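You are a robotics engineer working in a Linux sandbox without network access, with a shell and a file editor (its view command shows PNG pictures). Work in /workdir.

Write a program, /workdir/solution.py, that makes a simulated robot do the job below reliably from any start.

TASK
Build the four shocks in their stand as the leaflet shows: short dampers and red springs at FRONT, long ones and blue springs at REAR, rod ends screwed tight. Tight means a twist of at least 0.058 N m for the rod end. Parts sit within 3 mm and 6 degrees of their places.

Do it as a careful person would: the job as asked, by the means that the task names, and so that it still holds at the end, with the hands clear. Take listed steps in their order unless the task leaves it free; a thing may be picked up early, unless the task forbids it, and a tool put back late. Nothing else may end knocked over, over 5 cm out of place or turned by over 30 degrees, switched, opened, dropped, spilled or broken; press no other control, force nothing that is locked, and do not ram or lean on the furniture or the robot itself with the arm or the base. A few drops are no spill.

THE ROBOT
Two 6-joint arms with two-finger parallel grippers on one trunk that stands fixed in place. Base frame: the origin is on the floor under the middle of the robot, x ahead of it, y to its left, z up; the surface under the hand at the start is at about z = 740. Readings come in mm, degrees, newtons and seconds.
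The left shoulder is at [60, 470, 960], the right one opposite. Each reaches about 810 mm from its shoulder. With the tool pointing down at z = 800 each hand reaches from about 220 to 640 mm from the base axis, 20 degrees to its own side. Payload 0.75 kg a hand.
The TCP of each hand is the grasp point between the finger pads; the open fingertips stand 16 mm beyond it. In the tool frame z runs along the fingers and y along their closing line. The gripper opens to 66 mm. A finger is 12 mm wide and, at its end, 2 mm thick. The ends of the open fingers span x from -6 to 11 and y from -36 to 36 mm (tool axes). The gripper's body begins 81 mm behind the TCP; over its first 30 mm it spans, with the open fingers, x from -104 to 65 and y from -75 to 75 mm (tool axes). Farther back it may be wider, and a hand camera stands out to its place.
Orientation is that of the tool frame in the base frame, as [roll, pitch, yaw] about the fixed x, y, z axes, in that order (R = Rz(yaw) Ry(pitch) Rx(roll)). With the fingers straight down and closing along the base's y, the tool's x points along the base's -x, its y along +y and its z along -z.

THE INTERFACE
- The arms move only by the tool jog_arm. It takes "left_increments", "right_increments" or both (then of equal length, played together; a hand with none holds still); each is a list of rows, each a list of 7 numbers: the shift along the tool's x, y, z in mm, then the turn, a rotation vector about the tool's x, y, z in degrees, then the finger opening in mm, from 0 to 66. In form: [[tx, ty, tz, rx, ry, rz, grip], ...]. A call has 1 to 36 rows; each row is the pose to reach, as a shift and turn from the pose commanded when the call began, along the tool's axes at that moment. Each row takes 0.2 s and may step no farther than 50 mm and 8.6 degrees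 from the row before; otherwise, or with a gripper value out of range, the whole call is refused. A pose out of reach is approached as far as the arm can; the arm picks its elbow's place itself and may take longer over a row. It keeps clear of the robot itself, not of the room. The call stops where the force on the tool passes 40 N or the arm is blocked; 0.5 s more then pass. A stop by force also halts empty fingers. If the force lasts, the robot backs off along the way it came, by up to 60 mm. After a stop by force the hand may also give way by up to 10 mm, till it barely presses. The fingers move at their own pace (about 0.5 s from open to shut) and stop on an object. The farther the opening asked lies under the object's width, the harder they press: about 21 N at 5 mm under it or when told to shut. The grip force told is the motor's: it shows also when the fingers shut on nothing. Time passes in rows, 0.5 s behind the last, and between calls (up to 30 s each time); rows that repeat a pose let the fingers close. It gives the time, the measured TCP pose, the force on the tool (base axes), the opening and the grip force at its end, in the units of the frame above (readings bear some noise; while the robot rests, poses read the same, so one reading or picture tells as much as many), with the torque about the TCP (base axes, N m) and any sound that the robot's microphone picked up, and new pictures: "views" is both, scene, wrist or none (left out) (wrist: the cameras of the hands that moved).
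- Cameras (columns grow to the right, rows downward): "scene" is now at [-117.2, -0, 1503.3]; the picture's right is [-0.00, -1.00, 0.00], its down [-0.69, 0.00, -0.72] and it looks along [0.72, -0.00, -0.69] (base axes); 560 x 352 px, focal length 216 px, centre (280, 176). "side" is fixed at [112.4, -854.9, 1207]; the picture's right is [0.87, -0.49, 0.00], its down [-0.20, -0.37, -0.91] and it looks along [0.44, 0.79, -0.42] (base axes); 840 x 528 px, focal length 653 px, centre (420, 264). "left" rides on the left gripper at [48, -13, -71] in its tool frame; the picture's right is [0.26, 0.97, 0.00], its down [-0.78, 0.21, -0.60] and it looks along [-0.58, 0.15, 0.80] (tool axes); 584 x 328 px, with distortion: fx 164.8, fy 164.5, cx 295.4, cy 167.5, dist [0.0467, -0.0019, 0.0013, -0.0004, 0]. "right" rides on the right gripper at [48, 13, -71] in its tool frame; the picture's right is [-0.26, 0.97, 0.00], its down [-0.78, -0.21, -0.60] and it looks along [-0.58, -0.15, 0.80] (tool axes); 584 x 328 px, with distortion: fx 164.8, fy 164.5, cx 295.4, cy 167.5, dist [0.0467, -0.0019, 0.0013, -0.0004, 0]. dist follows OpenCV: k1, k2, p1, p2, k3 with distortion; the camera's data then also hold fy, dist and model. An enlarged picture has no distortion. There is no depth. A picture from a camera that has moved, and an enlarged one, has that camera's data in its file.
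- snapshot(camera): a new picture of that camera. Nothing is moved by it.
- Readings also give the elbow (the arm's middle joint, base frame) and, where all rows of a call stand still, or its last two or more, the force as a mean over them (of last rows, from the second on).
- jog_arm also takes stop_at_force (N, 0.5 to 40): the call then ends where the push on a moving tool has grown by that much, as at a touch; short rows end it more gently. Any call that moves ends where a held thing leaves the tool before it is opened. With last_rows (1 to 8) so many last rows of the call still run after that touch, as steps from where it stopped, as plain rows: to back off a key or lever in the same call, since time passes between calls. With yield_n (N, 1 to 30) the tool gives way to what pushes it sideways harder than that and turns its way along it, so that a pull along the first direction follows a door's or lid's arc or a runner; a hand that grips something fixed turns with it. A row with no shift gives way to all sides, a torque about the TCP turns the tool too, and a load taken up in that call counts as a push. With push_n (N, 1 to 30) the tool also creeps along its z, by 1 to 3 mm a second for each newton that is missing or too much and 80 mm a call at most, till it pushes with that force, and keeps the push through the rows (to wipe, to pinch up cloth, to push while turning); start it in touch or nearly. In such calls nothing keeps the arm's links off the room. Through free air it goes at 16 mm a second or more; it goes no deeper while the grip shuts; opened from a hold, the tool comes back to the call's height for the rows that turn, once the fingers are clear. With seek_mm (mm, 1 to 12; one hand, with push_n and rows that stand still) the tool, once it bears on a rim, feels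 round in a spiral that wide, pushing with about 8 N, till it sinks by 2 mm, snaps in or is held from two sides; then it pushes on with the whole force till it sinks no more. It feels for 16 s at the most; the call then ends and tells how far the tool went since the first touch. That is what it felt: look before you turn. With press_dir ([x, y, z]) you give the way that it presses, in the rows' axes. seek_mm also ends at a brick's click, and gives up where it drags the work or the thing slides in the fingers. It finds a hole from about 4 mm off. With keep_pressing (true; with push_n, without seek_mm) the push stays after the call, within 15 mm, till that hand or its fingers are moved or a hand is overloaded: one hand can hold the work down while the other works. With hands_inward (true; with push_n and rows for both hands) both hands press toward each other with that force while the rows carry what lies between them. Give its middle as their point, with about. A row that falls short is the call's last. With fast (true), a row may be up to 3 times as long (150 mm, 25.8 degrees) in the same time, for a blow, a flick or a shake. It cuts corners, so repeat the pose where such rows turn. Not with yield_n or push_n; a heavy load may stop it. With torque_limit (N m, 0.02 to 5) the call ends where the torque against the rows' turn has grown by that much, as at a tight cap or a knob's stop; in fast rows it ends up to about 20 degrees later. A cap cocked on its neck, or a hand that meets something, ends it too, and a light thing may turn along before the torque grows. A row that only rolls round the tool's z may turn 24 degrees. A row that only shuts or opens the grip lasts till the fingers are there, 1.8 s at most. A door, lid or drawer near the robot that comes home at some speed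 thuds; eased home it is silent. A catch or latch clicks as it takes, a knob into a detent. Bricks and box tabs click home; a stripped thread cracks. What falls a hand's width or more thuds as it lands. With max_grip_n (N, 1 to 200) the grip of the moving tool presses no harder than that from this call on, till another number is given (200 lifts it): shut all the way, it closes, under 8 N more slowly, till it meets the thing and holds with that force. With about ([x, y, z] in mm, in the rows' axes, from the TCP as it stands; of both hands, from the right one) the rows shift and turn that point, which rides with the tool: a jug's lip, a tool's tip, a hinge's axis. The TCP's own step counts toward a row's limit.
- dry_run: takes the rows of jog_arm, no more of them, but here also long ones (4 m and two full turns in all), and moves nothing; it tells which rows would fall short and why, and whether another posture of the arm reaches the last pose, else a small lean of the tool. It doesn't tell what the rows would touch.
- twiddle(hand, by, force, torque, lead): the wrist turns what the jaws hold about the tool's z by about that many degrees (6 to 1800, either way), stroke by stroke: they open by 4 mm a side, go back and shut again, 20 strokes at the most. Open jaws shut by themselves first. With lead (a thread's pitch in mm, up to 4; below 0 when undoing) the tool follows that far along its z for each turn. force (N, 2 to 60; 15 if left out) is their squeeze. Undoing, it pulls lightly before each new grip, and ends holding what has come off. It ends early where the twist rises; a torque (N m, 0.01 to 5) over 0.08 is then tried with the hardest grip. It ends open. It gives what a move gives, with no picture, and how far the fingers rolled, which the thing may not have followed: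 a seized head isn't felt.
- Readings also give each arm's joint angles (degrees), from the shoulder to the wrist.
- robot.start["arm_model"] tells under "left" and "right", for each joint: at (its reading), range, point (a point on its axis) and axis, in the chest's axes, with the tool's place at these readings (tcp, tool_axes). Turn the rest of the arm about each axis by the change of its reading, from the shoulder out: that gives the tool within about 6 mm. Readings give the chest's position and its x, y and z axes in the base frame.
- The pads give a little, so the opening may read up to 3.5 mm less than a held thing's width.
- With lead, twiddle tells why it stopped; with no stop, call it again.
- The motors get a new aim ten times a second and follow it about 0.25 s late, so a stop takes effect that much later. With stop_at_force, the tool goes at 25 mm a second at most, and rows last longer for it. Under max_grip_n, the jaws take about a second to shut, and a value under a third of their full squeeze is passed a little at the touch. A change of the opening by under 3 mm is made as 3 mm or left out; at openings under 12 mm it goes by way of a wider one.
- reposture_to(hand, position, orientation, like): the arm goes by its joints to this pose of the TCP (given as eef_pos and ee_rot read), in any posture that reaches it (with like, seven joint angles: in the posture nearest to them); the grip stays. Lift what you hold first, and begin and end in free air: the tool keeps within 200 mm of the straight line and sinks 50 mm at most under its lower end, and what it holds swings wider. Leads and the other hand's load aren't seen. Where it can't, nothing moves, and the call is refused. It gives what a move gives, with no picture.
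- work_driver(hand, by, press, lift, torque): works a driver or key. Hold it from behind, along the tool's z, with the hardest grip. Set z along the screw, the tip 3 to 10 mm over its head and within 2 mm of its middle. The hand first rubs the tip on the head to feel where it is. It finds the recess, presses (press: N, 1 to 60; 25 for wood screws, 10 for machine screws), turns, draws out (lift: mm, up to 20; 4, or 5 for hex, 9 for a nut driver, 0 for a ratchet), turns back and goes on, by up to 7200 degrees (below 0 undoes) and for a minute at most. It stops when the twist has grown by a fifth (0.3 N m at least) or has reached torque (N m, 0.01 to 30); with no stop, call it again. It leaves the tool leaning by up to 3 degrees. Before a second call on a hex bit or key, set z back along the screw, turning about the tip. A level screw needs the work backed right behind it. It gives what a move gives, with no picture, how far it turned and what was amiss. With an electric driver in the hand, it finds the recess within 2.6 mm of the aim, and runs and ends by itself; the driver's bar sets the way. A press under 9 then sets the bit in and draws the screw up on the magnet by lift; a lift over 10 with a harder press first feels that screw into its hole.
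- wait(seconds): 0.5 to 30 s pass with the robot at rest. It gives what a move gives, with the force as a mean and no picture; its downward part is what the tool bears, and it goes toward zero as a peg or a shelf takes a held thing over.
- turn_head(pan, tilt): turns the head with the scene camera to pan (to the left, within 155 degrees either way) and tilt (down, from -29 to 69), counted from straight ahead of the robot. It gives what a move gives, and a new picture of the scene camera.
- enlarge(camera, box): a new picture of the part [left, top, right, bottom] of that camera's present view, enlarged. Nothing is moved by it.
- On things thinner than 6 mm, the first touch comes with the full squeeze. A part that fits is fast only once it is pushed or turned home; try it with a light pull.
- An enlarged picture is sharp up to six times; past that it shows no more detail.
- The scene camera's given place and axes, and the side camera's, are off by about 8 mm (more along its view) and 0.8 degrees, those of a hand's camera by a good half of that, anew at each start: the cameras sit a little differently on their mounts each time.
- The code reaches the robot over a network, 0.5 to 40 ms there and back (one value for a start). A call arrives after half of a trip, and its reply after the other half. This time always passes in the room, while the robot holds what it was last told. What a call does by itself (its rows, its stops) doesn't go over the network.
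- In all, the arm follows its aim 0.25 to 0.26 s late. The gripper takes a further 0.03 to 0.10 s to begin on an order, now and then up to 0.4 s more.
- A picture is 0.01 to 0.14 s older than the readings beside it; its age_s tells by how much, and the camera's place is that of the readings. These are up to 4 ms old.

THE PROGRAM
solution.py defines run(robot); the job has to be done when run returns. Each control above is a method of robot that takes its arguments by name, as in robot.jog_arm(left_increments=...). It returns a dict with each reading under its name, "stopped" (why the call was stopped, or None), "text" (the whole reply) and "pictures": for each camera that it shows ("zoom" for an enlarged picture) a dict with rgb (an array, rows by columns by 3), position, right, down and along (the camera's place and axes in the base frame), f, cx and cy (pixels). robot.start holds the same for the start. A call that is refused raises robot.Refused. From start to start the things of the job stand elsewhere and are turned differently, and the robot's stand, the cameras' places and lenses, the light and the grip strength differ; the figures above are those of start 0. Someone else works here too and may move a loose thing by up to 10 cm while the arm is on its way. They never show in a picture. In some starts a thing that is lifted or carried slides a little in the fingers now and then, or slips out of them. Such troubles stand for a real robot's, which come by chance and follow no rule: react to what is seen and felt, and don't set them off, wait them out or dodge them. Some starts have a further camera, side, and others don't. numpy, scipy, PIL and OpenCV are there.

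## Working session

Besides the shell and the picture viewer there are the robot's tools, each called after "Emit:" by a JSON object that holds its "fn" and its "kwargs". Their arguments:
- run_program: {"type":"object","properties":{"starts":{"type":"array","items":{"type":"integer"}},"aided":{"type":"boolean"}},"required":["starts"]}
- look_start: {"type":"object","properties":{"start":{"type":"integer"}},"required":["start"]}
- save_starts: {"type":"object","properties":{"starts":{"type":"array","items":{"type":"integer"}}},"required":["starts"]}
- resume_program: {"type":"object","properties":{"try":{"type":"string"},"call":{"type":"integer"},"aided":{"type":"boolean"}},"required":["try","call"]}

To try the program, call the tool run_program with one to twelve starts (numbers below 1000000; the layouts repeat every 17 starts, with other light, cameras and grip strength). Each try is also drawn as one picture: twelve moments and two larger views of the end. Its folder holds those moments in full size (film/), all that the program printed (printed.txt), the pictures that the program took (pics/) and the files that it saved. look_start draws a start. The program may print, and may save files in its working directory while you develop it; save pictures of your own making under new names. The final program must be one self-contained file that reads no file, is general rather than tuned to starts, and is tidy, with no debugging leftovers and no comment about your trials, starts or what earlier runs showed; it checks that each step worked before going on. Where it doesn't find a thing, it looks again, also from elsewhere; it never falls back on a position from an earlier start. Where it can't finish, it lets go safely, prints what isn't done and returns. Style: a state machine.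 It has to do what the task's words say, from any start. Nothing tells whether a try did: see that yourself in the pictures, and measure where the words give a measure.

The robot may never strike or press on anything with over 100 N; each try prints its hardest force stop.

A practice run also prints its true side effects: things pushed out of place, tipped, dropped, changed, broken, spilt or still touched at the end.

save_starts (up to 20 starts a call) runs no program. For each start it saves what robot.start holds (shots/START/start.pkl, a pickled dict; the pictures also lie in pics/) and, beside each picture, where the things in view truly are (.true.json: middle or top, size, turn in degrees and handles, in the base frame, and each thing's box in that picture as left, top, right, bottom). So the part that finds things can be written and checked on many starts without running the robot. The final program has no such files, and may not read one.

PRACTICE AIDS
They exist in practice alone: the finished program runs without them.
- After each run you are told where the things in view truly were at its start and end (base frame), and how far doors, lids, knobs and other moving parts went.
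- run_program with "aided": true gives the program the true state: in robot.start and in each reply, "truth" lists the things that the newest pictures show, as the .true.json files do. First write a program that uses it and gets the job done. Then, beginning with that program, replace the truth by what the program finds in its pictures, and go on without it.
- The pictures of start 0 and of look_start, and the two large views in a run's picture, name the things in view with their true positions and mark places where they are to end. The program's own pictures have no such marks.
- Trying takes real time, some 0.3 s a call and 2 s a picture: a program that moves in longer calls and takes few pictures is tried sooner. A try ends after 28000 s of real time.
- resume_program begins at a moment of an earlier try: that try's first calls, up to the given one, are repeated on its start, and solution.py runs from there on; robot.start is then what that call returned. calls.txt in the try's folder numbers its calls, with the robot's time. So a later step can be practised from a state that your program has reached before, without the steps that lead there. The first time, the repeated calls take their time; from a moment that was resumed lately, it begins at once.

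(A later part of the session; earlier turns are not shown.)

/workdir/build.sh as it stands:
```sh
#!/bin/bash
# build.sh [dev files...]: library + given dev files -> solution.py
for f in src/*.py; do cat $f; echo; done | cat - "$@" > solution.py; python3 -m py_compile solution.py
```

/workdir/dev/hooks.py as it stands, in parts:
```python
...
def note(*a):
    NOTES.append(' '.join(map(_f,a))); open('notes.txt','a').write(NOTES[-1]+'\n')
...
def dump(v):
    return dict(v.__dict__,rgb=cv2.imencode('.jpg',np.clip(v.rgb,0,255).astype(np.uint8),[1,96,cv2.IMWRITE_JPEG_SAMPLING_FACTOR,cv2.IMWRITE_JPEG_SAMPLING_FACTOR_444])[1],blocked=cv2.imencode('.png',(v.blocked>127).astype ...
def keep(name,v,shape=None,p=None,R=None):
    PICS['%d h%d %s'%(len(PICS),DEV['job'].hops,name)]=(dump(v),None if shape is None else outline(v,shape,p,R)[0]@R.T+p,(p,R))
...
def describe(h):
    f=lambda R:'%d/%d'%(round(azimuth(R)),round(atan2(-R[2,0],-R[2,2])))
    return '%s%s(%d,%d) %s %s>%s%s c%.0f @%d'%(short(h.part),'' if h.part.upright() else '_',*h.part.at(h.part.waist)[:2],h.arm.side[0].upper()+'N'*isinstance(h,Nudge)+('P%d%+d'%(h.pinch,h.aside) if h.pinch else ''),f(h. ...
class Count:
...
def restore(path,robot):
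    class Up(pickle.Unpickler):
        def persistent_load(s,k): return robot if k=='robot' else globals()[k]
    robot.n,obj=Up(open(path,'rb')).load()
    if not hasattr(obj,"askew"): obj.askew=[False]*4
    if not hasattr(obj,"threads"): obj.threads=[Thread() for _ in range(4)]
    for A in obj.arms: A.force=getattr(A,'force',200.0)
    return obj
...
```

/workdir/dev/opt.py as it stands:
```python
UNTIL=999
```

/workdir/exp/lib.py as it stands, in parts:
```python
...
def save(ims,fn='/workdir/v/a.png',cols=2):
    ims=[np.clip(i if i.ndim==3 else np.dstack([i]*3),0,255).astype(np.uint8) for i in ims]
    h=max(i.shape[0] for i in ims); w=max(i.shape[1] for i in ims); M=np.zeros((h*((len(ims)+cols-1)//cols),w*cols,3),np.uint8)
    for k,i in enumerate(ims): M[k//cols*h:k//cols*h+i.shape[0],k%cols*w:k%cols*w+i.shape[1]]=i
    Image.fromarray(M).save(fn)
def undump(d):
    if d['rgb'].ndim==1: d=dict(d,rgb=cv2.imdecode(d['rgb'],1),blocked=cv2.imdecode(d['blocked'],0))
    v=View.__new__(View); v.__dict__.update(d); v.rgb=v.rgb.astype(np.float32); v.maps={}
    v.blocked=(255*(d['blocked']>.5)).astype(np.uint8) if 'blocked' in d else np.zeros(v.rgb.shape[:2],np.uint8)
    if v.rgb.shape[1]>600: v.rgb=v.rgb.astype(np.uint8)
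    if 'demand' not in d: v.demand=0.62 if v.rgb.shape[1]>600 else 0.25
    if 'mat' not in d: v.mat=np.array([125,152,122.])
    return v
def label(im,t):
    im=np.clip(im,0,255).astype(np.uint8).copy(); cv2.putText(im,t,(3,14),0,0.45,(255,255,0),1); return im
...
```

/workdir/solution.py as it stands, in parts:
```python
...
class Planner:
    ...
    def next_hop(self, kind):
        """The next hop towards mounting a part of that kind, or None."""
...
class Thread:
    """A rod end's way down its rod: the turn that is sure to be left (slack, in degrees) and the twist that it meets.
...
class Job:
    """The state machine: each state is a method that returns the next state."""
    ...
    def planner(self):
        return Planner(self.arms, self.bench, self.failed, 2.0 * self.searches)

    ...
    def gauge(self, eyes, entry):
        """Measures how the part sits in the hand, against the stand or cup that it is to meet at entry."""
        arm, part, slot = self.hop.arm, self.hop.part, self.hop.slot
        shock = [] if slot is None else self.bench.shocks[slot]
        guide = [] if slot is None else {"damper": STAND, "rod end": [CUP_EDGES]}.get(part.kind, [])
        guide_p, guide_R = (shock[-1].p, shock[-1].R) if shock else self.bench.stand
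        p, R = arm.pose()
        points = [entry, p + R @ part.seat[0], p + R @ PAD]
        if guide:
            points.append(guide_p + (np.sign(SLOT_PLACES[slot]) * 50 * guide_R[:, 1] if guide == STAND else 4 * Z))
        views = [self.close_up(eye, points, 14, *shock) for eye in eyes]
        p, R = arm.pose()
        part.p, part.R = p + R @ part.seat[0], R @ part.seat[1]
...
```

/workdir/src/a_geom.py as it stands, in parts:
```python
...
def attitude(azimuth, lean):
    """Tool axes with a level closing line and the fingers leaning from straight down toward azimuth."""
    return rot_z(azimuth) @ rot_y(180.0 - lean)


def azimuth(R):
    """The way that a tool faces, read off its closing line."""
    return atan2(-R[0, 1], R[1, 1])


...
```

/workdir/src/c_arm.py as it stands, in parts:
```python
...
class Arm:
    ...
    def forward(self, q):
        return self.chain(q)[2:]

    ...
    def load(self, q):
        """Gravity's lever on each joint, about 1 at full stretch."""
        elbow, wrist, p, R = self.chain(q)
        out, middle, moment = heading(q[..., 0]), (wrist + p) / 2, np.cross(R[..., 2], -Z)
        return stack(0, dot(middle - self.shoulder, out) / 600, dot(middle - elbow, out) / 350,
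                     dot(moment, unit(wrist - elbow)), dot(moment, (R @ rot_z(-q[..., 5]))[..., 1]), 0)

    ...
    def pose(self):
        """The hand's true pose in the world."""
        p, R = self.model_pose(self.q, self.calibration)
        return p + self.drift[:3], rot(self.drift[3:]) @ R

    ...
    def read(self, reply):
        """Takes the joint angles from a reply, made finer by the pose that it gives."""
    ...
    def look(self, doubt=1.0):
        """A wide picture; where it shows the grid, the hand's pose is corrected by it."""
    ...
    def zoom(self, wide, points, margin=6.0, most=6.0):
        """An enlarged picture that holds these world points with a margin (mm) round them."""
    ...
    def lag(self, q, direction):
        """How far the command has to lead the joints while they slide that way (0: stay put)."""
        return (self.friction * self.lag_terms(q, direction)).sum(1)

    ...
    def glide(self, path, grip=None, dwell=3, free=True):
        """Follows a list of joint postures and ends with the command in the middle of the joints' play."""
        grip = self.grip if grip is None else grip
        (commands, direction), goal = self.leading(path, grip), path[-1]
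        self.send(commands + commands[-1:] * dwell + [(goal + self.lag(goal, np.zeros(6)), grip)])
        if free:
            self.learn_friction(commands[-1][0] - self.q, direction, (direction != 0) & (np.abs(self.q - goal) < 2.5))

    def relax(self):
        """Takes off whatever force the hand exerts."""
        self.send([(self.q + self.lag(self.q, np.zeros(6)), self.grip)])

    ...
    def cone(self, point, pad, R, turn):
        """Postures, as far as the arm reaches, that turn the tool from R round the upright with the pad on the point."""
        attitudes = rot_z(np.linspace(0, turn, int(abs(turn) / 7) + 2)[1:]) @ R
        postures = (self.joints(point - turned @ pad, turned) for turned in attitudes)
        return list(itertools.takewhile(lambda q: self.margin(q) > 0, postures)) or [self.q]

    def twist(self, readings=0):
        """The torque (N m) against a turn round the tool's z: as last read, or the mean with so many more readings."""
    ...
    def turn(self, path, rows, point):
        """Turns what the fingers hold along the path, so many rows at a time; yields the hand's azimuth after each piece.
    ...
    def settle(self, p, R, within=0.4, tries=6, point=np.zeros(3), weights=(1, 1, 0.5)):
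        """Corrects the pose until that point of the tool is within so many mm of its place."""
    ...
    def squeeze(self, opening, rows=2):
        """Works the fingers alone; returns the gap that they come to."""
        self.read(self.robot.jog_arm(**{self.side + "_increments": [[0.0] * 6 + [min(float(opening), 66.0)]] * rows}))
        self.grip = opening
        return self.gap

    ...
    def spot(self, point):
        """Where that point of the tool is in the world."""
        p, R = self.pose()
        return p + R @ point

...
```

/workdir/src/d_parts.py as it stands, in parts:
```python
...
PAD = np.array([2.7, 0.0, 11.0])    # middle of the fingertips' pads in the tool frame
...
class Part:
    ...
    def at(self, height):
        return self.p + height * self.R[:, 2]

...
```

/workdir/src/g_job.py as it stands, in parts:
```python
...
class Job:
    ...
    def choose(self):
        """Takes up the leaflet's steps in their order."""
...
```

```bash
cd /workdir; grep -n -B12 -A14 "TROUBLE place" runs/079_start143/notes.txt | cut -c1-170; for d in runs/079_*; do grep -E "^(screwed|cupoff|hooked)" $d/notes.txt | awk '/^screwed/{printf "%s:%s/%s/%s ", $3,$(NF-2),$(NF-1),$NF} /^cupoff/{printf "(%s) ",$3} /^hooked/{printf "[%s] ",$0}'; echo; done
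```

```text
48-HOP 4 d(584,334) L -7/25>-15/25#1 c1 @324
49-sight 0.82 0.82 (0.1,1.1,-0.1) (-0.0,0.0,0.0)
50-reach 0.49
51-grip 18.2
52-carried 18.2
53-watch 67.5 200.0 9.8 0.00
54- guide 0.96 (-0.2,0.2,-0.1)
55- guide 0.85 (-0.0,-0.3,0.0)
56-gauge 0.49 0.64 (1.4,1.1,6.0) (0.6,-1.0,-13.3)
57- guide 0.85 (-0.0,0.1,0.2)
58- guide 0.65 (-0.1,-0.2,0.0)
59-gauge 0.56 0.48 (0.2,-0.3,-0.2) (-0.2,0.5,3.6)
60:TROUBLE place the short damper does not show between the fingers
61-HOP away d(505,77) L -2/24>-2/24#0 c1 @349
62-carried 18.2
63-watch 82.5 200.0 8.4 0.00
64- guide 0.86 (-0.0,-0.1,0.0)
65- guide 0.88 (-0.3,-0.1,-0.0)
66-gauge 0.49 0.55 (0.4,-0.4,0.0) (-0.5,-0.8,4.0)
67-wide 1.6
68-coax (1.9,-0.5,-8.8)
69-depth 13.1 37:(0.9,-1.8,2.3)(0.7,-1.0,-6.7)
70-open 42.2
71-check 0.89 0.82 (-0.1,-0.5,-0.4) (-1.3,0.5,-0.0)
72-HOP 5 d(598,239) L -82/25>-90/25#1 c4 @410
73-sight 0.80 0.87 (-0.3,0.8,-0.0) (0.0,0.0,-0.0)
74-reach 0.61
-36.1:6/11/13 (0.64) -23.2:8/16/11 (0.53) [hooked 0.92 (0.2,-0.8,0.5) (0.8,-0.6,11.0)] -23.2:9/10/12 (0.31) -29.8:12/8/16 (0.13) 
-9.7:10/7/10 (0.72) -16.6:6/10/10 (0.10) -29.7:6/9/10 (0.24) -3.4:5/15/10 (0.33) 
-2.9:9/9/8 (0.26) -10.4:4/13/14 (0.88) -10.2:5/18/11 (0.40) -36.1:9/7/13 (0.52) 
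-3.6:8/11/6 (0.38) -23.2:8/13/11 (0.21) [hooked 0.92 (0.3,1.1,-0.5) (-0.1,-0.3,5.9)] -35.3:10/7/15 (0.47) -53.6:15/3/9 (0.17) 
-35.9:11/8/12 (0.20) -16.6:9/8/9 (0.48) -3.3:10/11/10 (0.26) -3.8:11/7/8 (0.50) 
-3.9:9/8/11 (0.67) 16.3:36/37/31 (0.36) -3.6:10/10/8 (0.41) -29.8:3/11/11 (0.31) 
-9.7:6/9/10 (0.31) -16.7:8/10/10 (0.48) -16.6:5/11/14 (0.15) -16.3:8/11/13 (0.13) 
-36.2:8/10/10 (0.24) -16.8:8/11/13 (0.56) -17.1:5/11/12 (0.45) -16.4:13/8/12 (0.42) 
```

```bash
cd /workdir && cat src/e_bench.py src/a_geom.py
```

```text
# ---------------------------------------------------------------- what stands where

CELL = 2.5
CELLS = stack(np.arange(190, 860, CELL)[:, None], np.arange(-660, 660, CELL), 0)


def chart(views, points, picture):
    """What picture(view) shows at these points in each view; nan where they are hidden."""
    layers = []
    for view in views:
        uv = view.project(points)
        layers.append(np.where(view.inside(uv) & (sample(view.blocked, uv) < 0.5), sample(picture(view), uv), np.nan))
    return np.array(layers)


def shown(views, height, colour):
    """The cells over which some view shows that colour."""
    return (chart(views, CELLS + height * Z, lambda view: view.colour(colour)) > 0.5).any(0)


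def morph(mask, operation, radius):
    size = 2 * int(radius / CELL) + 1
    disc = cv2.getStructuringElement(cv2.MORPH_ELLIPSE, (size, size))
    return cv2.morphologyEx(np.pad(mask, size).astype(np.uint8), operation, disc)[size:-size, size:-size] > 0


def blobs(mask, least_area, cells=CELLS):
    """The cells of each connected patch of at least that many square mm."""
    count, labels, stats, _ = cv2.connectedComponentsWithStats(mask.astype(np.uint8))
    return [cells[labels == k] for k in range(1, count) if stats[k, cv2.CC_STAT_AREA] * CELL ** 2 >= least_area]


def bare(views, part):
    """Whether some view shows the mat or a board through the part's place."""
    heights = part.middle + part.height * np.linspace(-0.15, 0.15 + 0.25 * (part.kind == "rod end"), 5)
    for view in views:
        points = np.array([part.at(h) + spread(3.1, 1.5, view.R.T[:2]) for h in heights])
        ground = np.max([chart([view], points, lambda view: view.colour(name)) for name in ("mat", "wood")], 0)
        own = chart([view], points, lambda view: evidence(view, part.shape, part.p))
        if part.radius * view.scale(part.p) > 3 and ground.mean() > 0.75 and own.mean() < 0.05:
            return True
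    return False


class Bench:
    """The stand with the parts mounted in each slot, the loose parts, and what else is in the way."""

    def __init__(self):
        self.stand = self.table = None
        self.boards, self.leaflet, self.deck, self.loose = {}, [], [], []
        self.shocks = [[] for _ in SLOT_PLACES]
        self.tight = [False] * len(SLOT_PLACES)

    def slot(self, index):
        p, R = self.stand
        return p + SLOT_PLACES[index] * R[:, 1]

    def mounted(self):
        return [part for shock in self.shocks for part in shock]

    def due(self, index, kind, long=None):
        """A part of that kind at its final place in that slot."""
        long = index >= 2 if long is None else long
        height = {"damper": 0, "spring": 34, "cup": 88, "rod end": 101.8}[kind] + 16 * long * (kind in KINDS[2:])
        return Part(kind, long, self.slot(index) + (height - TAB) * Z, self.stand[1])

    def wanting(self, part):
        """The slots that still lack a part of that sort."""
        return [index for index, shock in enumerate(self.shocks)
                if len(shock) <= KINDS.index(part.kind) and str(self.due(index, part.kind)) == str(part)]

    def parked(self, index):
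        """The loose damper that waits in that slot, if any."""
        return next((part for part in self.loose if part.kind == "damper" and norm((part.p - self.slot(index))[:2]) < 6), None)

    def vacant(self):
        return [index for index, shock in enumerate(self.shocks) if not shock and not self.parked(index)]

    def stand_slabs(self):
        if self.stand is None:
            return []
        p, R = self.stand
        return [Slab(p, atan2(R[1, 0], R[0, 0]), (23, half), top) for half, top in ((121, STAND_TOP), (143, 8))]

    def obstacles(self, *left_out, more=()):
        parts = [part for part in self.loose + self.mounted() if part not in left_out] + list(more)
        boards = list(self.boards.values())
        pegs = [peg for board in boards for peg in board.pegs()
                if not any(part.upright() and norm((part.p - peg)[:2]) < 6 for part in self.loose)]
        slabs = self.stand_slabs() + boards + self.leaflet + self.deck
        return Obstacles([post for part in parts for post in part.posts()], slabs, pegs)

    def missing(self):
        """One part of each sort that is short, and how many are."""
        names = [str(part) for part in self.loose + self.mounted()]
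        sorts = [(Part(kind, long), 2) for kind in KINDS[:2] for long in (False, True)] + [(Part(kind), 4) for kind in KINDS[2:]]
        return [(part, count - names.count(str(part))) for part, count in sorts if names.count(str(part)) < count]

    def lacking(self):
        return sum(count for _, count in self.missing())

    def find_stand(self, views):
        found = []
        for cells in blobs(shown(views, STAND_TOP, "red"), 400):
            shifts, p = spread(8, 2.0), cells.mean(0) + [0, -56, STAND_TOP]
            for R in rot_z(np.array([0.0, -4, 4])):
                scores = sum(match(views, shape, p, R, shifts) for shape in STAND) / len(STAND)
                found.append((scores.max(), p + shifts[scores.argmax()], R))
        score, p, R = max(found, key=lambda item: item[0], default=(0, None, None))
        if score > 0.5:
            self.stand = fit(views, STAND, p, R, [3, 3, 0.2, 0.02, 0.02, 3])[:2]

    def find_table(self, views):
        """Finds the leaflet, by the long straight edge at which the mat ends, and the mat's free extent."""
        layers = chart(views, CELLS, lambda view: view.colour("mat"))
        share = ((np.nansum(layers, 0) + 0.03) / (np.isfinite(layers).sum(0) + 0.1)).astype(np.float32)
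        found = []
        for yaw in np.arange(-25.0, 26.0):
            places = stack(np.arange(590, 850, CELL)[:, None], np.arange(-500, 500, CELL), 0) @ rot_z(yaw).T
            mat = sample(share, (places - CELLS[0, 0])[..., 1::-1] / CELL)
            score = ndimage.uniform_filter1d(mat[:-16] - mat[3:-13] - 0.2 * mat[16:], int(430 / CELL), axis=1)
            row, column = np.unravel_index(score.argmax(), score.shape)
            found.append((score.max(), Slab(places[row, column] + 94 * heading(yaw), yaw, (92, 222), 300, 0.3)))
        self.leaflet = [max(found, key=lambda item: item[0])[1]]
        table = morph(morph(morph((layers > 0.5).any(0), cv2.MORPH_OPEN, 8), cv2.MORPH_CLOSE, 70), cv2.MORPH_ERODE, 15)
        self.table = table & ~np.any([slab.aside(CELLS) < 3 for slab in self.stand_slabs() + self.leaflet], 0)

    def find_boards(self, views):
        """Finds the dampers' rack and the rod ends' peg board."""
        wood = shown(views, 1, "wood") & shown(views, BOARD_TOP - 1, "wood") & self.table
        wood &= ~shown(views, 0, "mat") & ~shown(views, BOARD_TOP - 1, "mat")
        for cells in blobs(morph(morph(wood, cv2.MORPH_OPEN, 3), cv2.MORPH_CLOSE, 16), 4000):
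            middle, size, yaw = cv2.minAreaRect(cells[:, :2].astype(np.float32))
            yaw, size = (yaw, size) if size[0] < size[1] else (yaw + 90, size[::-1])
            top = RACK_TOP if size[0] + size[1] > 235 else BOARD_TOP
            if size[1] > 155:
                self.boards[top] = Slab(np.r_[middle, 0], wrap(yaw, 180), np.array(size) / 2 + 1, top)

    def floor(self, points):
        """The height of the mat or board under these points."""
        return np.max([0 * points[..., 0]] + [top * (board.aside(points) < 0) for top, board in self.boards.items()], 0)

    def gone(self, views):
        return [part for part in self.loose + self.mounted() if bare(views, part)]

    def forget(self, parts):
        self.loose = [part for part in self.loose if part not in parts]
        for index, shock in enumerate(self.shocks):
            while any(part in parts for part in shock):
                shock.pop()
                self.tight[index] = False

    def forget_loose(self):
        self.loose = [part for part in self.loose if any(part is self.parked(index) for index in range(4))]

    def proposals(self, views, sort):
        """Resting poses in which a part of that sort would explain a patch of its colour, each with its score."""
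        floor, small = self.floor(CELLS), sort.height < 30
        for order, (height, attitudes) in enumerate(sort.rests()):
            points = CELLS + (floor + height)[..., None] * Z
            layers = chart(views, points, lambda view: cv2.blur(view.colour(sort.shape.colour), (5, 5)))
            agreed = ((layers > 0.3).sum(0) > (layers <= 0.3).sum(0)) & self.table
            if sort.kind == "damper" and order == 0:
                rack = self.boards.get(RACK_TOP)
                agreed &= rack is not None and (floor == RACK_TOP) & (np.abs((CELLS - rack.middle) @ heading(rack.yaw)) < 12)
            for cells in blobs(morph(agreed, cv2.MORPH_CLOSE, 3), 12 if small else 150, points):
                middle = cells.mean(0)
                poses = [(middle - sort.middle * R[:, 2], R) for R in attitudes]
                score, p, R = search(views, sort.shape, poses[::1 + small], cells[::len(cells) // 150 + 1] - middle)
                if score > 0.3:
                    turns = np.arange(-15.0, 16.0, 15 if small else 3) if len(attitudes) > 1 else np.zeros(1)
                    poses = [(p + sort.middle * (R - other)[:, 2], other) for other in rot_z(turns) @ R]
                    shape = sort.shape if small else sort.moved(p, R).detail()
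                    score, p, R = search(views, shape, poses, spread(2.6 if small or not order else 7.5, 1.2))
                    yield score - 0.03 * (order > 0), sort.moved(p, R)

    def refine(self, views, part, reach):
        """Fits a resting part to the views, in the ways that it may rest; returns the match and the share that fits."""
        middle, rests, small = part.at(part.middle), part.rests(), part.height < 30
        poses = [part.moved(part.p, R) for R in rests[0][1] @ part.R] if part.upright() else []
        if small or not part.upright():
            ground = np.r_[middle[:2], self.floor(middle)]
            poses += [part.resting(ground + height * Z, R) for height, attitudes in rests[not small:] for R in attitudes
                      if small or angle(R[:, 2], part.R[:, 2]) < 50]
        rolls = np.arange(0, 180, 12.0) if part.kind == "damper" and not part.upright() else [0.0]
        turn = 0.1 if part.upright() and part.kind in KINDS[:2] else 15
        part.p, part.R, *quality = locate(views, part.detail(), [(pose.p, pose.R) for pose in poses], spread(reach, 1.0),
                                          [2, 2, 0.5, 0.05, 0.05, turn], part.middle, rolls)
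        return quality

    def find_mounted(self, views):
        """Adds the missing parts that these views show at their places in the stand."""
        for index, shock in enumerate(self.shocks):
            if len(shock) < len(KINDS) and not self.parked(index):
                due = [self.due(index, KINDS[len(shock)], long) for long in ([None] if shock else [False, True])]
                score, part = max(((match(views, part.shape, part.p, part.R)[0], part) for part in due), key=lambda item: item[0])
                if score > 0.55 and any(str(sort) == str(part) for sort, _ in self.missing()) and not bare(views, part):
                    (shock if index in self.wanting(part) else self.loose).append(part)

    def find_parts(self, views, least):
        """Adds the missing parts that match these views at least that well; returns whether there were any."""
        before = len(self.loose)
        outlines = [slab.corners() for slab in self.stand_slabs()]
        outlines += [piece for part in self.loose + self.mounted() for piece in part.hull()]
        views = [view.masked(outlines, 1.5) for view in views]
        low = [view.masked([slab.corners() for slab in self.leaflet]) for view in views]
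        found = [item for sort, _ in self.missing() for item in self.proposals(low if sort.height < 30 else views, sort)]
        for score, part in sorted(found, key=lambda item: -item[0] - 0.1 * (item[1].kind == "damper")):
            wanted = any(str(sort) == str(part) for sort, _ in self.missing())
            apart = all(part.distance(other) > -6 for other in self.loose)
            if wanted and apart and score > least and match(views, part.shape, part.p, part.R)[0] > least - 0.08:
                self.refine(views, part, 2.0)
                if part.kind == "damper" and part.upright():
                    part.R = rot_z(self.boards[RACK_TOP].yaw)
                self.loose.append(part)
                views = [view.masked(part.hull(), 0.5) for view in views]
        return len(self.loose) > before
import copy
import itertools
from collections import namedtuple

import cv2
import numpy as np
from scipy import ndimage
from scipy.optimize import least_squares
from scipy.spatial import cKDTree
from scipy.spatial.transform import Rotation

# World frame: mm and degrees, z = 0 on the mat, x and y along the mat's printed grid.
X, Y, Z = np.eye(3)
GRID = 50.0
MAT_HEIGHT = 740.0


class Trouble(Exception):
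    """A step did not work out; the state machine takes stock and tries again."""


# ---------------------------------------------------------------- geometry

def norm(v):
    return np.linalg.norm(v, axis=-1)


def unit(v):
    v = np.asarray(v, float)
    return v / np.maximum(norm(v), 1e-9)[..., None]


def sin(a):
    return np.sin(np.radians(a))


def cos(a):
    return np.cos(np.radians(a))


def atan2(y, x):
    return np.degrees(np.arctan2(y, x))


def wrap(a, period=360.0):
    return (a + period / 2) % period - period / 2


def dot(a, b):
    return np.sum(a * b, axis=-1)


def stack(*columns):
    return np.stack(np.broadcast_arrays(*columns), -1).astype(float)


def heading(a):
    return stack(cos(a), sin(a), 0)


def rot(vector):
    return Rotation.from_rotvec(np.radians(vector)).as_matrix()


def rotvec(R):
    return np.degrees(Rotation.from_matrix(R).as_rotvec())


def rot_z(a):
    c, s = cos(a), sin(a)
    return stack(c, -s, 0, s, c, 0, 0, 0, 1).reshape(np.shape(a) + (3, 3))


def rot_y(a):
    c, s = cos(a), sin(a)
    return stack(c, 0, s, 0, 1, 0, -s, 0, c).reshape(np.shape(a) + (3, 3))


def attitude(azimuth, lean):
    """Tool axes with a level closing line and the fingers leaning from straight down toward azimuth."""
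    return rot_z(azimuth) @ rot_y(180.0 - lean)


def azimuth(R):
    """The way that a tool faces, read off its closing line."""
    return atan2(-R[0, 1], R[1, 1])


def leaning(R):
    return atan2(-R[2, 0], -R[2, 2])


def angle(a, b):
    return atan2(norm(np.cross(a, b)), dot(a, b))


def turn_between(a, b):
    return rot(unit(np.cross(a, b)) * angle(a, b))
```

```bash
cd /workdir && grep -n -B14 -A5 "screwed 23 16" runs/079_start141/notes.txt | cut -c1-200; grep -A1 "screwed 23 16" runs/079_start141/notes.txt | tail -1 | tr '|' '\n' | tail -6 | cut -c1-330
```

```text
189-open 37.4
190-check 0.96 0.98 (-0.6,1.2,-0.4) (-0.3,-0.1,-0.8)
191-HOP 16 e(354,-68) L -60/25>0/25#2 c1 @1192
192-sight 1.00 1.0 (0.2,-0.1,-0.6) (-0.0,-0.0,-0.9)
193-reach 0.85
194-grip 12.5
195-carried 12.5
196-watch 75.0 260.0 10.8 0.00
197- guide 0.93 (0.2,0.2,-0.4)
198- guide 0.88 (0.1,-0.1,0.0)
199-gauge 0.67 0.92 (0.6,0.3,0.2) (0.6,-1.4,0.9)
200-wide 0.36
201-depth 2.6 16:(0.5,0.1,2.1)(1.6,1.3,-2.6)
202-first (-0.2,-1.1,-0.6) 12.5
203:screwed 23 16.3 1 0 6 0 1 3 -1 0 1 4 1 5 1 8 11 36 37 31 
204-   2>-90 e0.5 g7.0/7.0 t-8,-4,-1,-6,-1 | 2>-90 e1.5 g12.5/12.5 t-4,-5,-4,-7,-2 | 2>-90 e1.6 g7.0/7.0 t-4,-1,-2,0,5 | 2>-90 e0.6 g12.5/12.5 t-4,-6,-3,-1,-2 | 2>-90 e0.8 g7.0/7.0 t-3,-2,0,1,-2 | 2>-
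205-watch 37.5 260.0 9.6 0.00
206-seated 1.0 0.88 (0.3,-0.2,-0.2) 0.60
207-cupoff 0.91 0.36
208-HOP 17 e(592,-217) R 22/15>120/15(355,0) c14 @1563
 2>-90 e0.8 g7.0/7.0 t-2,-7,-5,-1,-7,-5,-4,0,-3,-3,-1,-7,-3,-4 
 2>-90 e1.6 g12.5/12.5 t-5,-5,-8,-2,-1,-4,-3,-3,-2,-4,-5,-7,-3,-4 
 2>-90 e1.2 g7.4/7.0 t-4,-2,-4,-3,-3,-5,-3,-4,2,-1,-6,-4,0,-6 
 2>-90 e0.7 g12.5/12.5 t-8,-7,-4,-8,-2,-5,-5,-8,-4,-4,0,-4,-8,-6 
 2>-90 e0.8 g7.0/7.0 t-5,[0/-5/-4/-3],[-2/-3/-5/-4],[3/2/2/0],[-5/-4/-7/2],[-4/0/-2/-5],[0/2/-2/-1],[-4/-1/-4/-6],[-4/-2/-1/-3],[-4/0/-3/-2],[-1/2/-1/3],[-2/1/-3/-2],[-1/2/2/2],[-3/-2/0/-1] 
 2>-30 e0.6 g12.5/14.0 t[1/3/3/0],[6/6/4/4],[27/28/24/31],[29/28/32/28],[25/24/20/25] MET
```

```bash
cd /workdir && ls runs/079_start141 | head -30 | paste -sd' '; cat exp/d2.py | head -20; grep -o "rod end middle[^;]*" runs/079_start141/*.txt 2>/dev/null | head -3
```

```text
calls.txt ck1.pkl ck10.pkl ck11.pkl ck12.pkl ck13.pkl ck14.pkl ck15.pkl ck16.pkl ck17.pkl ck18.pkl ck19.pkl ck2.pkl ck20.pkl ck21.pkl ck3.pkl ck4.pkl ck5.pkl ck6.pkl ck7.pkl ck8.pkl ck9.pkl film film.png log.pkl notes.txt pics printed.txt solution.py
import glob,re,collections,numpy as np
v=[]
for path in sorted(glob.glob('/workdir/runs/0[4-9]*_start*/notes.txt')):
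    for hop in open(path).read().split('HOP ')[1:]:
        L=hop.split('\n'); c=[float(l.split()[2]) for l in L if l.startswith('cupoff')]
        if not c: continue
        v.append(c[0])
        if c[0]>0.95: print(path.split('/')[3],L[0][:44],c,[l[:44] for l in L if l.startswith(('first','TROUBLE','seated'))][:3])
print(len(v),np.histogram(v,[0,.25,.5,.75,1,1.25,1.5,2,3,9])[0])
```

```bash
cd /workdir && sed -n '1505,1545p' runs/079_start141/calls.txt | cut -c1-150
```

```text
1505 1819.6 s jog_arm
1506 1820.3 s jog_arm
1507 1821.2 s jog_arm
1508 1821.9 s jog_arm
1509 1822.7 s jog_arm
1510 1823.4 s jog_arm
1511 1824.2 s jog_arm
1512 1824.9 s jog_arm
1513 1825.7 s jog_arm
1514 1826.4 s jog_arm
1515 1827.2 s jog_arm
1516 1827.9 s jog_arm
1517 1828.7 s jog_arm
1518 1829.4 s jog_arm
1519 1830.2 s jog_arm
1520 1830.9 s jog_arm
1521 1831.7 s jog_arm
1522 1832.4 s jog_arm
1523 1833.3 s jog_arm
1524 1834.0 s jog_arm
1525 1834.8 s jog_arm
1526 1835.5 s jog_arm
1527 1836.7 s jog_arm
1528 1840.6 s jog_arm
1529 1841.8 s jog_arm
1530 1842.5 s jog_arm
1531 1843.3 s jog_arm
1532 1844.0 s jog_arm
1533 1844.8 s jog_arm
1534 1845.5 s jog_arm
1535 1846.3 s jog_arm
1536 1847.0 s jog_arm
1537 1847.8 s jog_arm
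1538 1848.7 s jog_arm
1539 1849.5 s jog_arm
1540 1850.2 s jog_arm
1541 1851.0 s jog_arm
1542 1851.8 s jog_arm
1543 1852.6 s jog_arm
1544 1853.3 s jog_arm
1545 1854.1 s jog_arm
```

```bash
cd /workdir && cat > dev/t80.py <<'EOF'
def tru(robot):
    r=robot.snapshot(camera='left'); t=r.get('truth') or []
    return [(x.get('middle'),x.get('turn',x.get('turned'))) for x in t if 'rod end' in str(x.get('name',x)) and x['middle'][2]>850] if t else t
def run(robot):
    robot=DEV['robot']=Count(robot)
    job=DEV['job']=restore('/workdir/runs/079_start141/ck16.pkl',robot); job.choose()
    for A in job.arms:
        A.read(robot.start); A.aim=A.forward(A.q+A.lag(A.q,np.zeros(6))); A.grip=0
    arm,part,grasp,goal,slot=job.hop[1:6]; job.bench.loose.remove(part); part.p=goal.p; job.bench.shocks[slot].append(part)
    def st(tag): print(tag,'az %.1f gap %.1f'%(azimuth(arm.pose()[1]),arm.gap),arm.reply['left_contact_force'],arm.reply['left_wrist_torque'],'%.3f'%arm.twist(5),arm.spot(PAD)-goal.at(part.waist),tru(robot))
    st('start')
    v=arm.zoom(arm.look(),[goal.p-5*Z,goal.at(28)],12); keep('a',v)
    st('again')
    arm.squeeze(part.opening); st('open')
    v=arm.zoom(arm.look(),[goal.p-5*Z,goal.at(28)],12); keep('b',v)
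    arm.relax(); st('relaxed')
    t=tru(robot)[0][1]; eye=goal.at(part.waist)
    for start in [a for a in (t+90*k for k in range(-4,5)) if -60<a<35]:
        R=attitude(start,25); arm.glide(arm.cone(eye,PAD,arm.pose()[1],start-azimuth(arm.pose()[1])),dwell=2); arm.settle(eye-R@PAD,R,1.0,4)
        st('at'); arm.squeeze(0); st('shut')
        for f in arm.turn(arm.cone(eye-4*Z,PAD,R,-45),1,goal.p): st(' turn')
        arm.squeeze(part.opening); st('open'); break
    pickle.dump((PICS,[]),open('log.pkl','wb'))
EOF
./build.sh dev/hooks.py dev/opt.py dev/t80.py; python3 -c "
import json;print(json.load(open('/workdir/shots/0/pics/000_left.true.json'))[-1] if 0 else '')"; f=$(ls shots/*/pics/*left.true.json | head -1); head -c 500 $f
```

```text
{"time_s": 0.0, "things": [{"name": "short damper", "centre": [596.0, 191.0, 801.0], "size": [26.0, 26.0, 108.0], "yaw": -100.0, "tilt": 0, "foot_top_z": [747.0, 855.0], "box": [273, 181, 283, 210]}, {"name": "red spring", "centre": [484.0, 225.0, 769.0], "size": [25.0, 25.0, 58.0], "yaw": -122.0, "tilt": 0, "foot_top_z": [740.0, 798.0], "box": [298, 148, 308, 168]}, {"name": "spring cup", "centre": [481.0, -481.0, 747.0], "size": [25.0, 25.0, 14.0], "yaw": -16.0, "tilt": 0, "foot_top_z": [740.0
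```

```bash
cd /workdir && python3 - <<'EOF'
s=open('dev/t80.py').read()
a=s.index("    r=robot.snapshot"); b=s.index("def run")
s=s[:a]+"""    t=robot.snapshot(camera='left').get('truth') or []
    t=t['things'] if isinstance(t,dict) else t
    t=[x for y in t for x in (y['things'] if 'things' in y else [y])]
    return [(x['centre'],x['yaw'],x['tilt']) for x in t if x['name']=='rod end' and x['centre'][2]>850]
"""+s[b:]
open('dev/t80.py','w').write(s)
EOF
./build.sh dev/hooks.py dev/opt.py dev/t80.py; grep -rn "truth" dev/*.py | head -3 | cut -c1-200
```

```text
dev/common.py:59:def truth(r,near,rad=12): return [(t['name'][:7],t['centre'],t['yaw'],t['tilt']) for t in r['truth'] if norm(np.array(t['centre'][:2])-near[:2])<rad]
dev/peek.py:6:        t=robot.snapshot(camera='scene').get('truth',[])
dev/t12.py:10:            t0=truth(robot.snapshot(camera='left'),tip)
```

Emit:
{"fn": "resume_program", "kwargs": {"try": "079_start141", "call": 1549, "aided": true}}

```text
start 141: the program ran to its end; ended at 1930 s after 105 calls; force stops 0; side effects: none; picture: runs/080_start141/film.png
truly, at the start (base frame, mm): short damper middle [585.0, 357.0, 801.0], turned -91.0 degrees; red spring middle [439.0, 236.0, 769.0], turned 78.0 degrees; spring cup middle [498.0, -60.0, 747.0], turned 93.0 degrees; short damper middle [572.0, 452.0, 801.0], turned -84.0 degrees; red spring middle [377.0, 372.0, 769.0], turned -39.0 degrees; spring cup middle [476.0, -146.0, 747.0], turned 128.0 degrees; long damper middle [578.0, 405.0, 809.0], turned -77.0 degrees; blue spring middle [391.0, 185.0, 777.0], turned 170.0 degrees; spring cup middle [326.0, 25.0, 747.0], turned 74.0 degrees; long damper middle [591.0, 310.0, 809.0], turned -70.0 degrees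; blue spring middle [471.0, 393.0, 777.0], turned 84.0 degrees; spring cup middle [409.0, 54.0, 747.0], turned 172.0 degrees; rod end middle [586.0, -134.0, 766.0], turned -98.0 degrees; rod end middle [589.0, -176.0, 766.0], turned -88.0 degrees; rod end middle [592.0, -218.0, 766.0], turned -78.0 degrees; rod end middle [595.0, -260.0, 766.0], turned -68.0 degrees
truly, at the end (base frame, mm): short damper middle [505.0, 184.0, 805.0], turned -89.0 degrees; red spring middle [505.0, 184.0, 814.0], turned 77.0 degrees; spring cup middle [505.0, 16.0, 862.0], turned 40.0 degrees; short damper middle [505.0, 128.0, 805.0], turned -90.0 degrees; red spring middle [505.0, 128.0, 814.0], turned 74.0 degrees; spring cup middle [505.0, 184.0, 846.0], turned 143.0 degrees; long damper middle [505.0, 16.0, 813.0], turned -94.0 degrees; blue spring middle [505.0, 72.0, 822.0], turned -122.0 degrees; spring cup middle [505.0, 128.0, 846.0], turned 69.0 degrees; long damper middle [505.0, 72.0, 813.0], turned -94.0 degrees; blue spring middle [504.0, 16.0, 822.0], turned -164.0 degrees; spring cup middle [505.0, 72.0, 862.0], turned -112.0 degrees; rod end middle [505.0, 16.0, 881.0], turned -48.0 degrees; rod end middle [587.0, -178.0, 766.0], turned -88.0 degrees; rod end middle [590.0, -220.0, 766.0], turned -78.0 degrees; rod end middle [505.0, 72.0, 881.0], turned 88.0 degrees
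start az -29.6 gap 14.0 [9.4, -8.7, -1.6] [0.15, 0.1, 0.28] 0.221 [-0.4  1.   0. ] [([505.0, 16.0, 881.0], -48.0, 0), ([505.0, 73.0, 882.0], 79.0, 1)]
again az -29.5 gap 14.0 [7.5, -9.5, -1.6] [0.08, 0.0, 0.24] 0.207 [-0.4  0.7  0. ] [([505.0, 16.0, 881.0], -48.0, 0), ([505.0, 73.0, 882.0], 79.0, 1)]
open az -30.2 gap 26.1 [4.4, -3.8, -2.1] [-0.08, 0.08, 0.06] 0.104 [-0.4  0.8  0.8] [([505.0, 16.0, 881.0], -48.0, 0), ([505.0, 72.0, 881.0], 90.0, 0)]
relaxed az -31.0 gap 26.1 [7.3, -6.9, -2.2] [-0.17, -0.1, -0.01] 0.005 [-0.8  1.6  1.4] [([505.0, 16.0, 881.0], -48.0, 0), ([505.0, 72.0, 881.0], 90.0, 0)]
at az -48.8 gap 26.1 [3.8, -3.5, -0.1] [0.16, 0.26, -0.02] 0.009 [-0.6  0.9  4.2] [([505.0, 16.0, 881.0], -48.0, 0), ([505.0, 72.0, 881.0], 90.0, 0)]
shut az -48.8 gap 7.0 [1.5, -0.3, -0.5] [-0.01, -0.17, -0.03] -0.070 [-0.9  0.3  4.9] [([505.0, 16.0, 881.0], -48.0, 0), ([505.0, 71.0, 882.0], 131.0, 0)]
 turn az -55.3 gap 7.0 [-12.5, 10.8, 1.4] [-0.09, -0.19, 0.02] -0.007 [-0.6  0.2  4.3] [([505.0, 16.0, 881.0], -48.0, 0), ([505.0, 71.0, 882.0], 125.0, 0)]
 turn az -61.5 gap 6.6 [-13.5, 10.6, 1.4] [-0.1, -0.14, 0.06] 0.024 [ 0.2 -0.2  4.3] [([505.0, 16.0, 881.0], -48.0, 0), ([506.0, 70.0, 882.0], 119.0, 1)]
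 turn az -68.0 gap 6.6 [-13.3, 10.8, 2.8] [-0.01, -0.11, 0.12] 0.027 [ 0.4 -0.5  4.5] [([505.0, 16.0, 881.0], -48.0, 0), ([506.0, 70.0, 882.0], 113.0, 1)]
 turn az -74.4 gap 6.6 [-11.3, 9.4, 1.1] [-0.13, -0.16, 0.15] 0.107 [ 0.7 -0.2  4.3] [([505.0, 16.0, 881.0], -48.0, 0), ([506.0, 70.0, 882.0], 106.0, 1)]
 turn az -81.0 gap 6.6 [-13.0, 9.3, 0.3] [-0.13, -0.24, 0.12] 0.061 [ 0.5 -0.4  4.3] [([505.0, 16.0, 881.0], -48.0, 0), ([506.0, 70.0, 882.0], 100.0, 1)]
 turn az -87.3 gap 6.6 [-14.8, 9.7, 1.3] [-0.14, -0.18, 0.15] 0.052 [ 0.1 -0.5  4.2] [([505.0, 16.0, 881.0], -48.0, 0), ([505.0, 70.0, 882.0], 93.0, 1)]
 turn az -93.6 gap 6.6 [-14.5, 10.3, 1.1] [-0.21, -0.22, 0.15] 0.086 [0.1 0.1 4.1] [([505.0, 16.0, 881.0], -48.0, 0), ([505.0, 70.0, 882.0], 87.0, 1)]
open az -93.9 gap 25.7 [-2.8, 1.8, 1.6] [-0.05, 0.11, -0.02] 0.032 [0.4 0.7 2.1] [([505.0, 16.0, 881.0], -48.0, 0), ([505.0, 72.0, 881.0], 88.0, 0)]
```

```bash
cd /workdir && python3 - <<'EOF'
exec(open('exp/lib.py').read())
P=pickle.load(open('runs/080_start141/log.pkl','rb'))[0]
save([label(undump(v[0]).rgb,k) for k,v in P.items()],cols=2)
EOF
```

```text
(no output)
```

View /workdir/v/a.png

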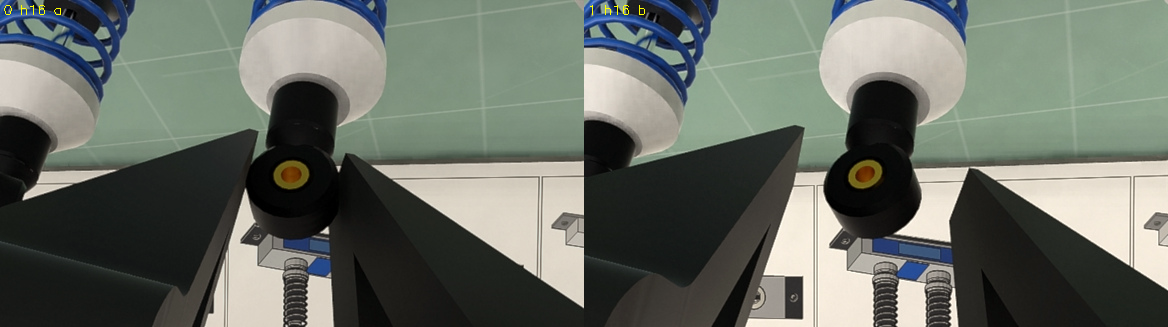

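```bash
cd /workdir; grep -l -i -E "twiddle|no cup|nocup|bare" dev/*.py | paste -sd' '; ls dev | paste -sd' '
```

```text
common.py head.txt hooks.py ops.py opt.py peek.py t1.py t10.py t11.py t12.py t13.py t14.py t15.py t16.py t17.py t18.py t19.py t2.py t20.py t3.py t4.py t5.py t5b.py t6.py t7.py t70.py t71.py t77.py t8.py t80.py t9.py
```

```bash
cd /workdir && grep -n "^HOP" runs/079_start141/notes.txt | head -8 | cut -c1-80; cat > dev/t81.py <<'EOF'
def tru(robot,side):
    t=robot.snapshot(camera=side).get('truth') or []
    return [(x['centre'][2],x['yaw'],x['tilt']) for x in t if x['name']=='rod end' and x['centre'][2]>850]
_feel=Thread.feel
def _fl(self,arm,turned):
    _feel(self,arm,turned)
    if self.slack<260:
        note('T','%.0f'%(2206-self.slack),'az %.0f'%azimuth(arm.pose()[1]),'gap',arm.gap,'tw %.3f'%arm.twist(7),'net %.3f'%(self.twists[-1] if self.twists else 0),tru(DEV['robot'],arm.side))
Thread.feel=_fl
Thread.tight=lambda self,arm: self.slack<-320
Job.hooked=lambda self: False
Job.inspect=lambda self: None
def _choose2(self):
    self.hops+=1
    if self.hops>12: return None
    self.hop=self.planner().next_hop('rod end'); note('HOP',self.hops,describe(self.hop)); return self.pick
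Job.choose=_choose2
EOF
printf "UNTIL=999\nRESUME='/workdir/runs/079_start141/ck7.pkl'\n" > dev/opt.py; ./build.sh dev/hooks.py dev/opt.py dev/t81.py; sed -i 's/{"damper": STAND, "rod end": \[CUP_EDGES\]}/{"damper": STAND}/' solution.py; grep -c '{"damper": STAND}' solution.py
```

```text
6:HOP 1 D(591,309) L 1/25>-7/25#2 c2 @81
22:HOP 2 D(578,404) L 8/50>0/50#3 c12 @137
35:HOP 3 d(571,452) L 1/20>-7/20#1 c2 @194
48:HOP 4 d(584,357) L 16/25>8/25#0 c2 @244
64:HOP 5 S(390,185) L -83/25>-60/25#2 c2 @303
75:HOP 6 s(439,236) L -30/15>-30/15#0 c2 @358
86:HOP 7 s(377,372) L -120/25>-7/25#1 c2 @410
97:HOP 8 S(471,393) L -135/35>-15/35#3 c3 @462
1
```

```bash
cd /workdir && sed -i "s/ck7.pkl/ck5.pkl/" solution.py dev/opt.py
```

```text
(no output)
```

Emit:
{"fn": "resume_program", "kwargs": {"try": "079_start141", "call": 303, "aided": true}}

```text
start 141: the program ran to its end; ended at 1478 s after 1328 calls; force stops 0; side effects: none; picture: runs/081_start141/film.png
truly, at the start (base frame, mm): short damper middle [585.0, 357.0, 801.0], turned -91.0 degrees; red spring middle [439.0, 236.0, 769.0], turned 78.0 degrees; spring cup middle [498.0, -60.0, 747.0], turned 93.0 degrees; short damper middle [572.0, 452.0, 801.0], turned -84.0 degrees; red spring middle [377.0, 372.0, 769.0], turned -39.0 degrees; spring cup middle [476.0, -146.0, 747.0], turned 128.0 degrees; long damper middle [578.0, 405.0, 809.0], turned -77.0 degrees; blue spring middle [391.0, 185.0, 777.0], turned 170.0 degrees; spring cup middle [326.0, 25.0, 747.0], turned 74.0 degrees; long damper middle [591.0, 310.0, 809.0], turned -70.0 degrees; blue spring middle [471.0, 393.0, 777.0], turned 84.0 degrees; spring cup middle [409.0, 54.0, 747.0], turned 172.0 degrees;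 rod end middle [586.0, -134.0, 766.0], turned -98.0 degrees; rod end middle [589.0, -176.0, 766.0], turned -88.0 degrees; rod end middle [592.0, -218.0, 766.0], turned -78.0 degrees; rod end middle [595.0, -260.0, 766.0], turned -68.0 degrees
truly, at the end (base frame, mm): short damper middle [505.0, 184.0, 805.0], turned -89.0 degrees; red spring middle [439.0, 236.0, 769.0], turned 78.0 degrees; spring cup middle [498.0, -60.0, 747.0], turned 93.0 degrees; short damper middle [505.0, 128.0, 805.0], turned -90.0 degrees; red spring middle [377.0, 372.0, 769.0], turned -39.0 degrees; spring cup middle [476.0, -146.0, 747.0], turned 128.0 degrees; long damper middle [505.0, 16.0, 813.0], turned -93.0 degrees; blue spring middle [391.0, 185.0, 777.0], turned 170.0 degrees; spring cup middle [326.0, 25.0, 747.0], turned 74.0 degrees; long damper middle [505.0, 72.0, 813.0], turned -88.0 degrees; blue spring middle [471.0, 393.0, 777.0], turned 84.0 degrees; spring cup middle [409.0, 54.0, 747.0], turned 172.0 degrees; rod end middle [505.0, 16.0, 881.0], turned -5.0 degrees; rod end middle [588.0, -177.0, 766.0], turned -88.0 degrees; rod end middle [591.0, -219.0, 766.0], turned -77.0 degrees; rod end middle [595.0, -261.0, 766.0], turned -67.0 degrees
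Not done: shock 1 from the front lacks its spring, cup, rod end.
Not done: shock 2 from the front lacks its spring, cup, rod end.
Not done: shock 3 from the front lacks its spring, cup, rod end.
Not done: shock 4 from the front lacks its cup, rod end.
hops 5 calls 1631 522 s cpu 8 mem 146 [] [] []
```

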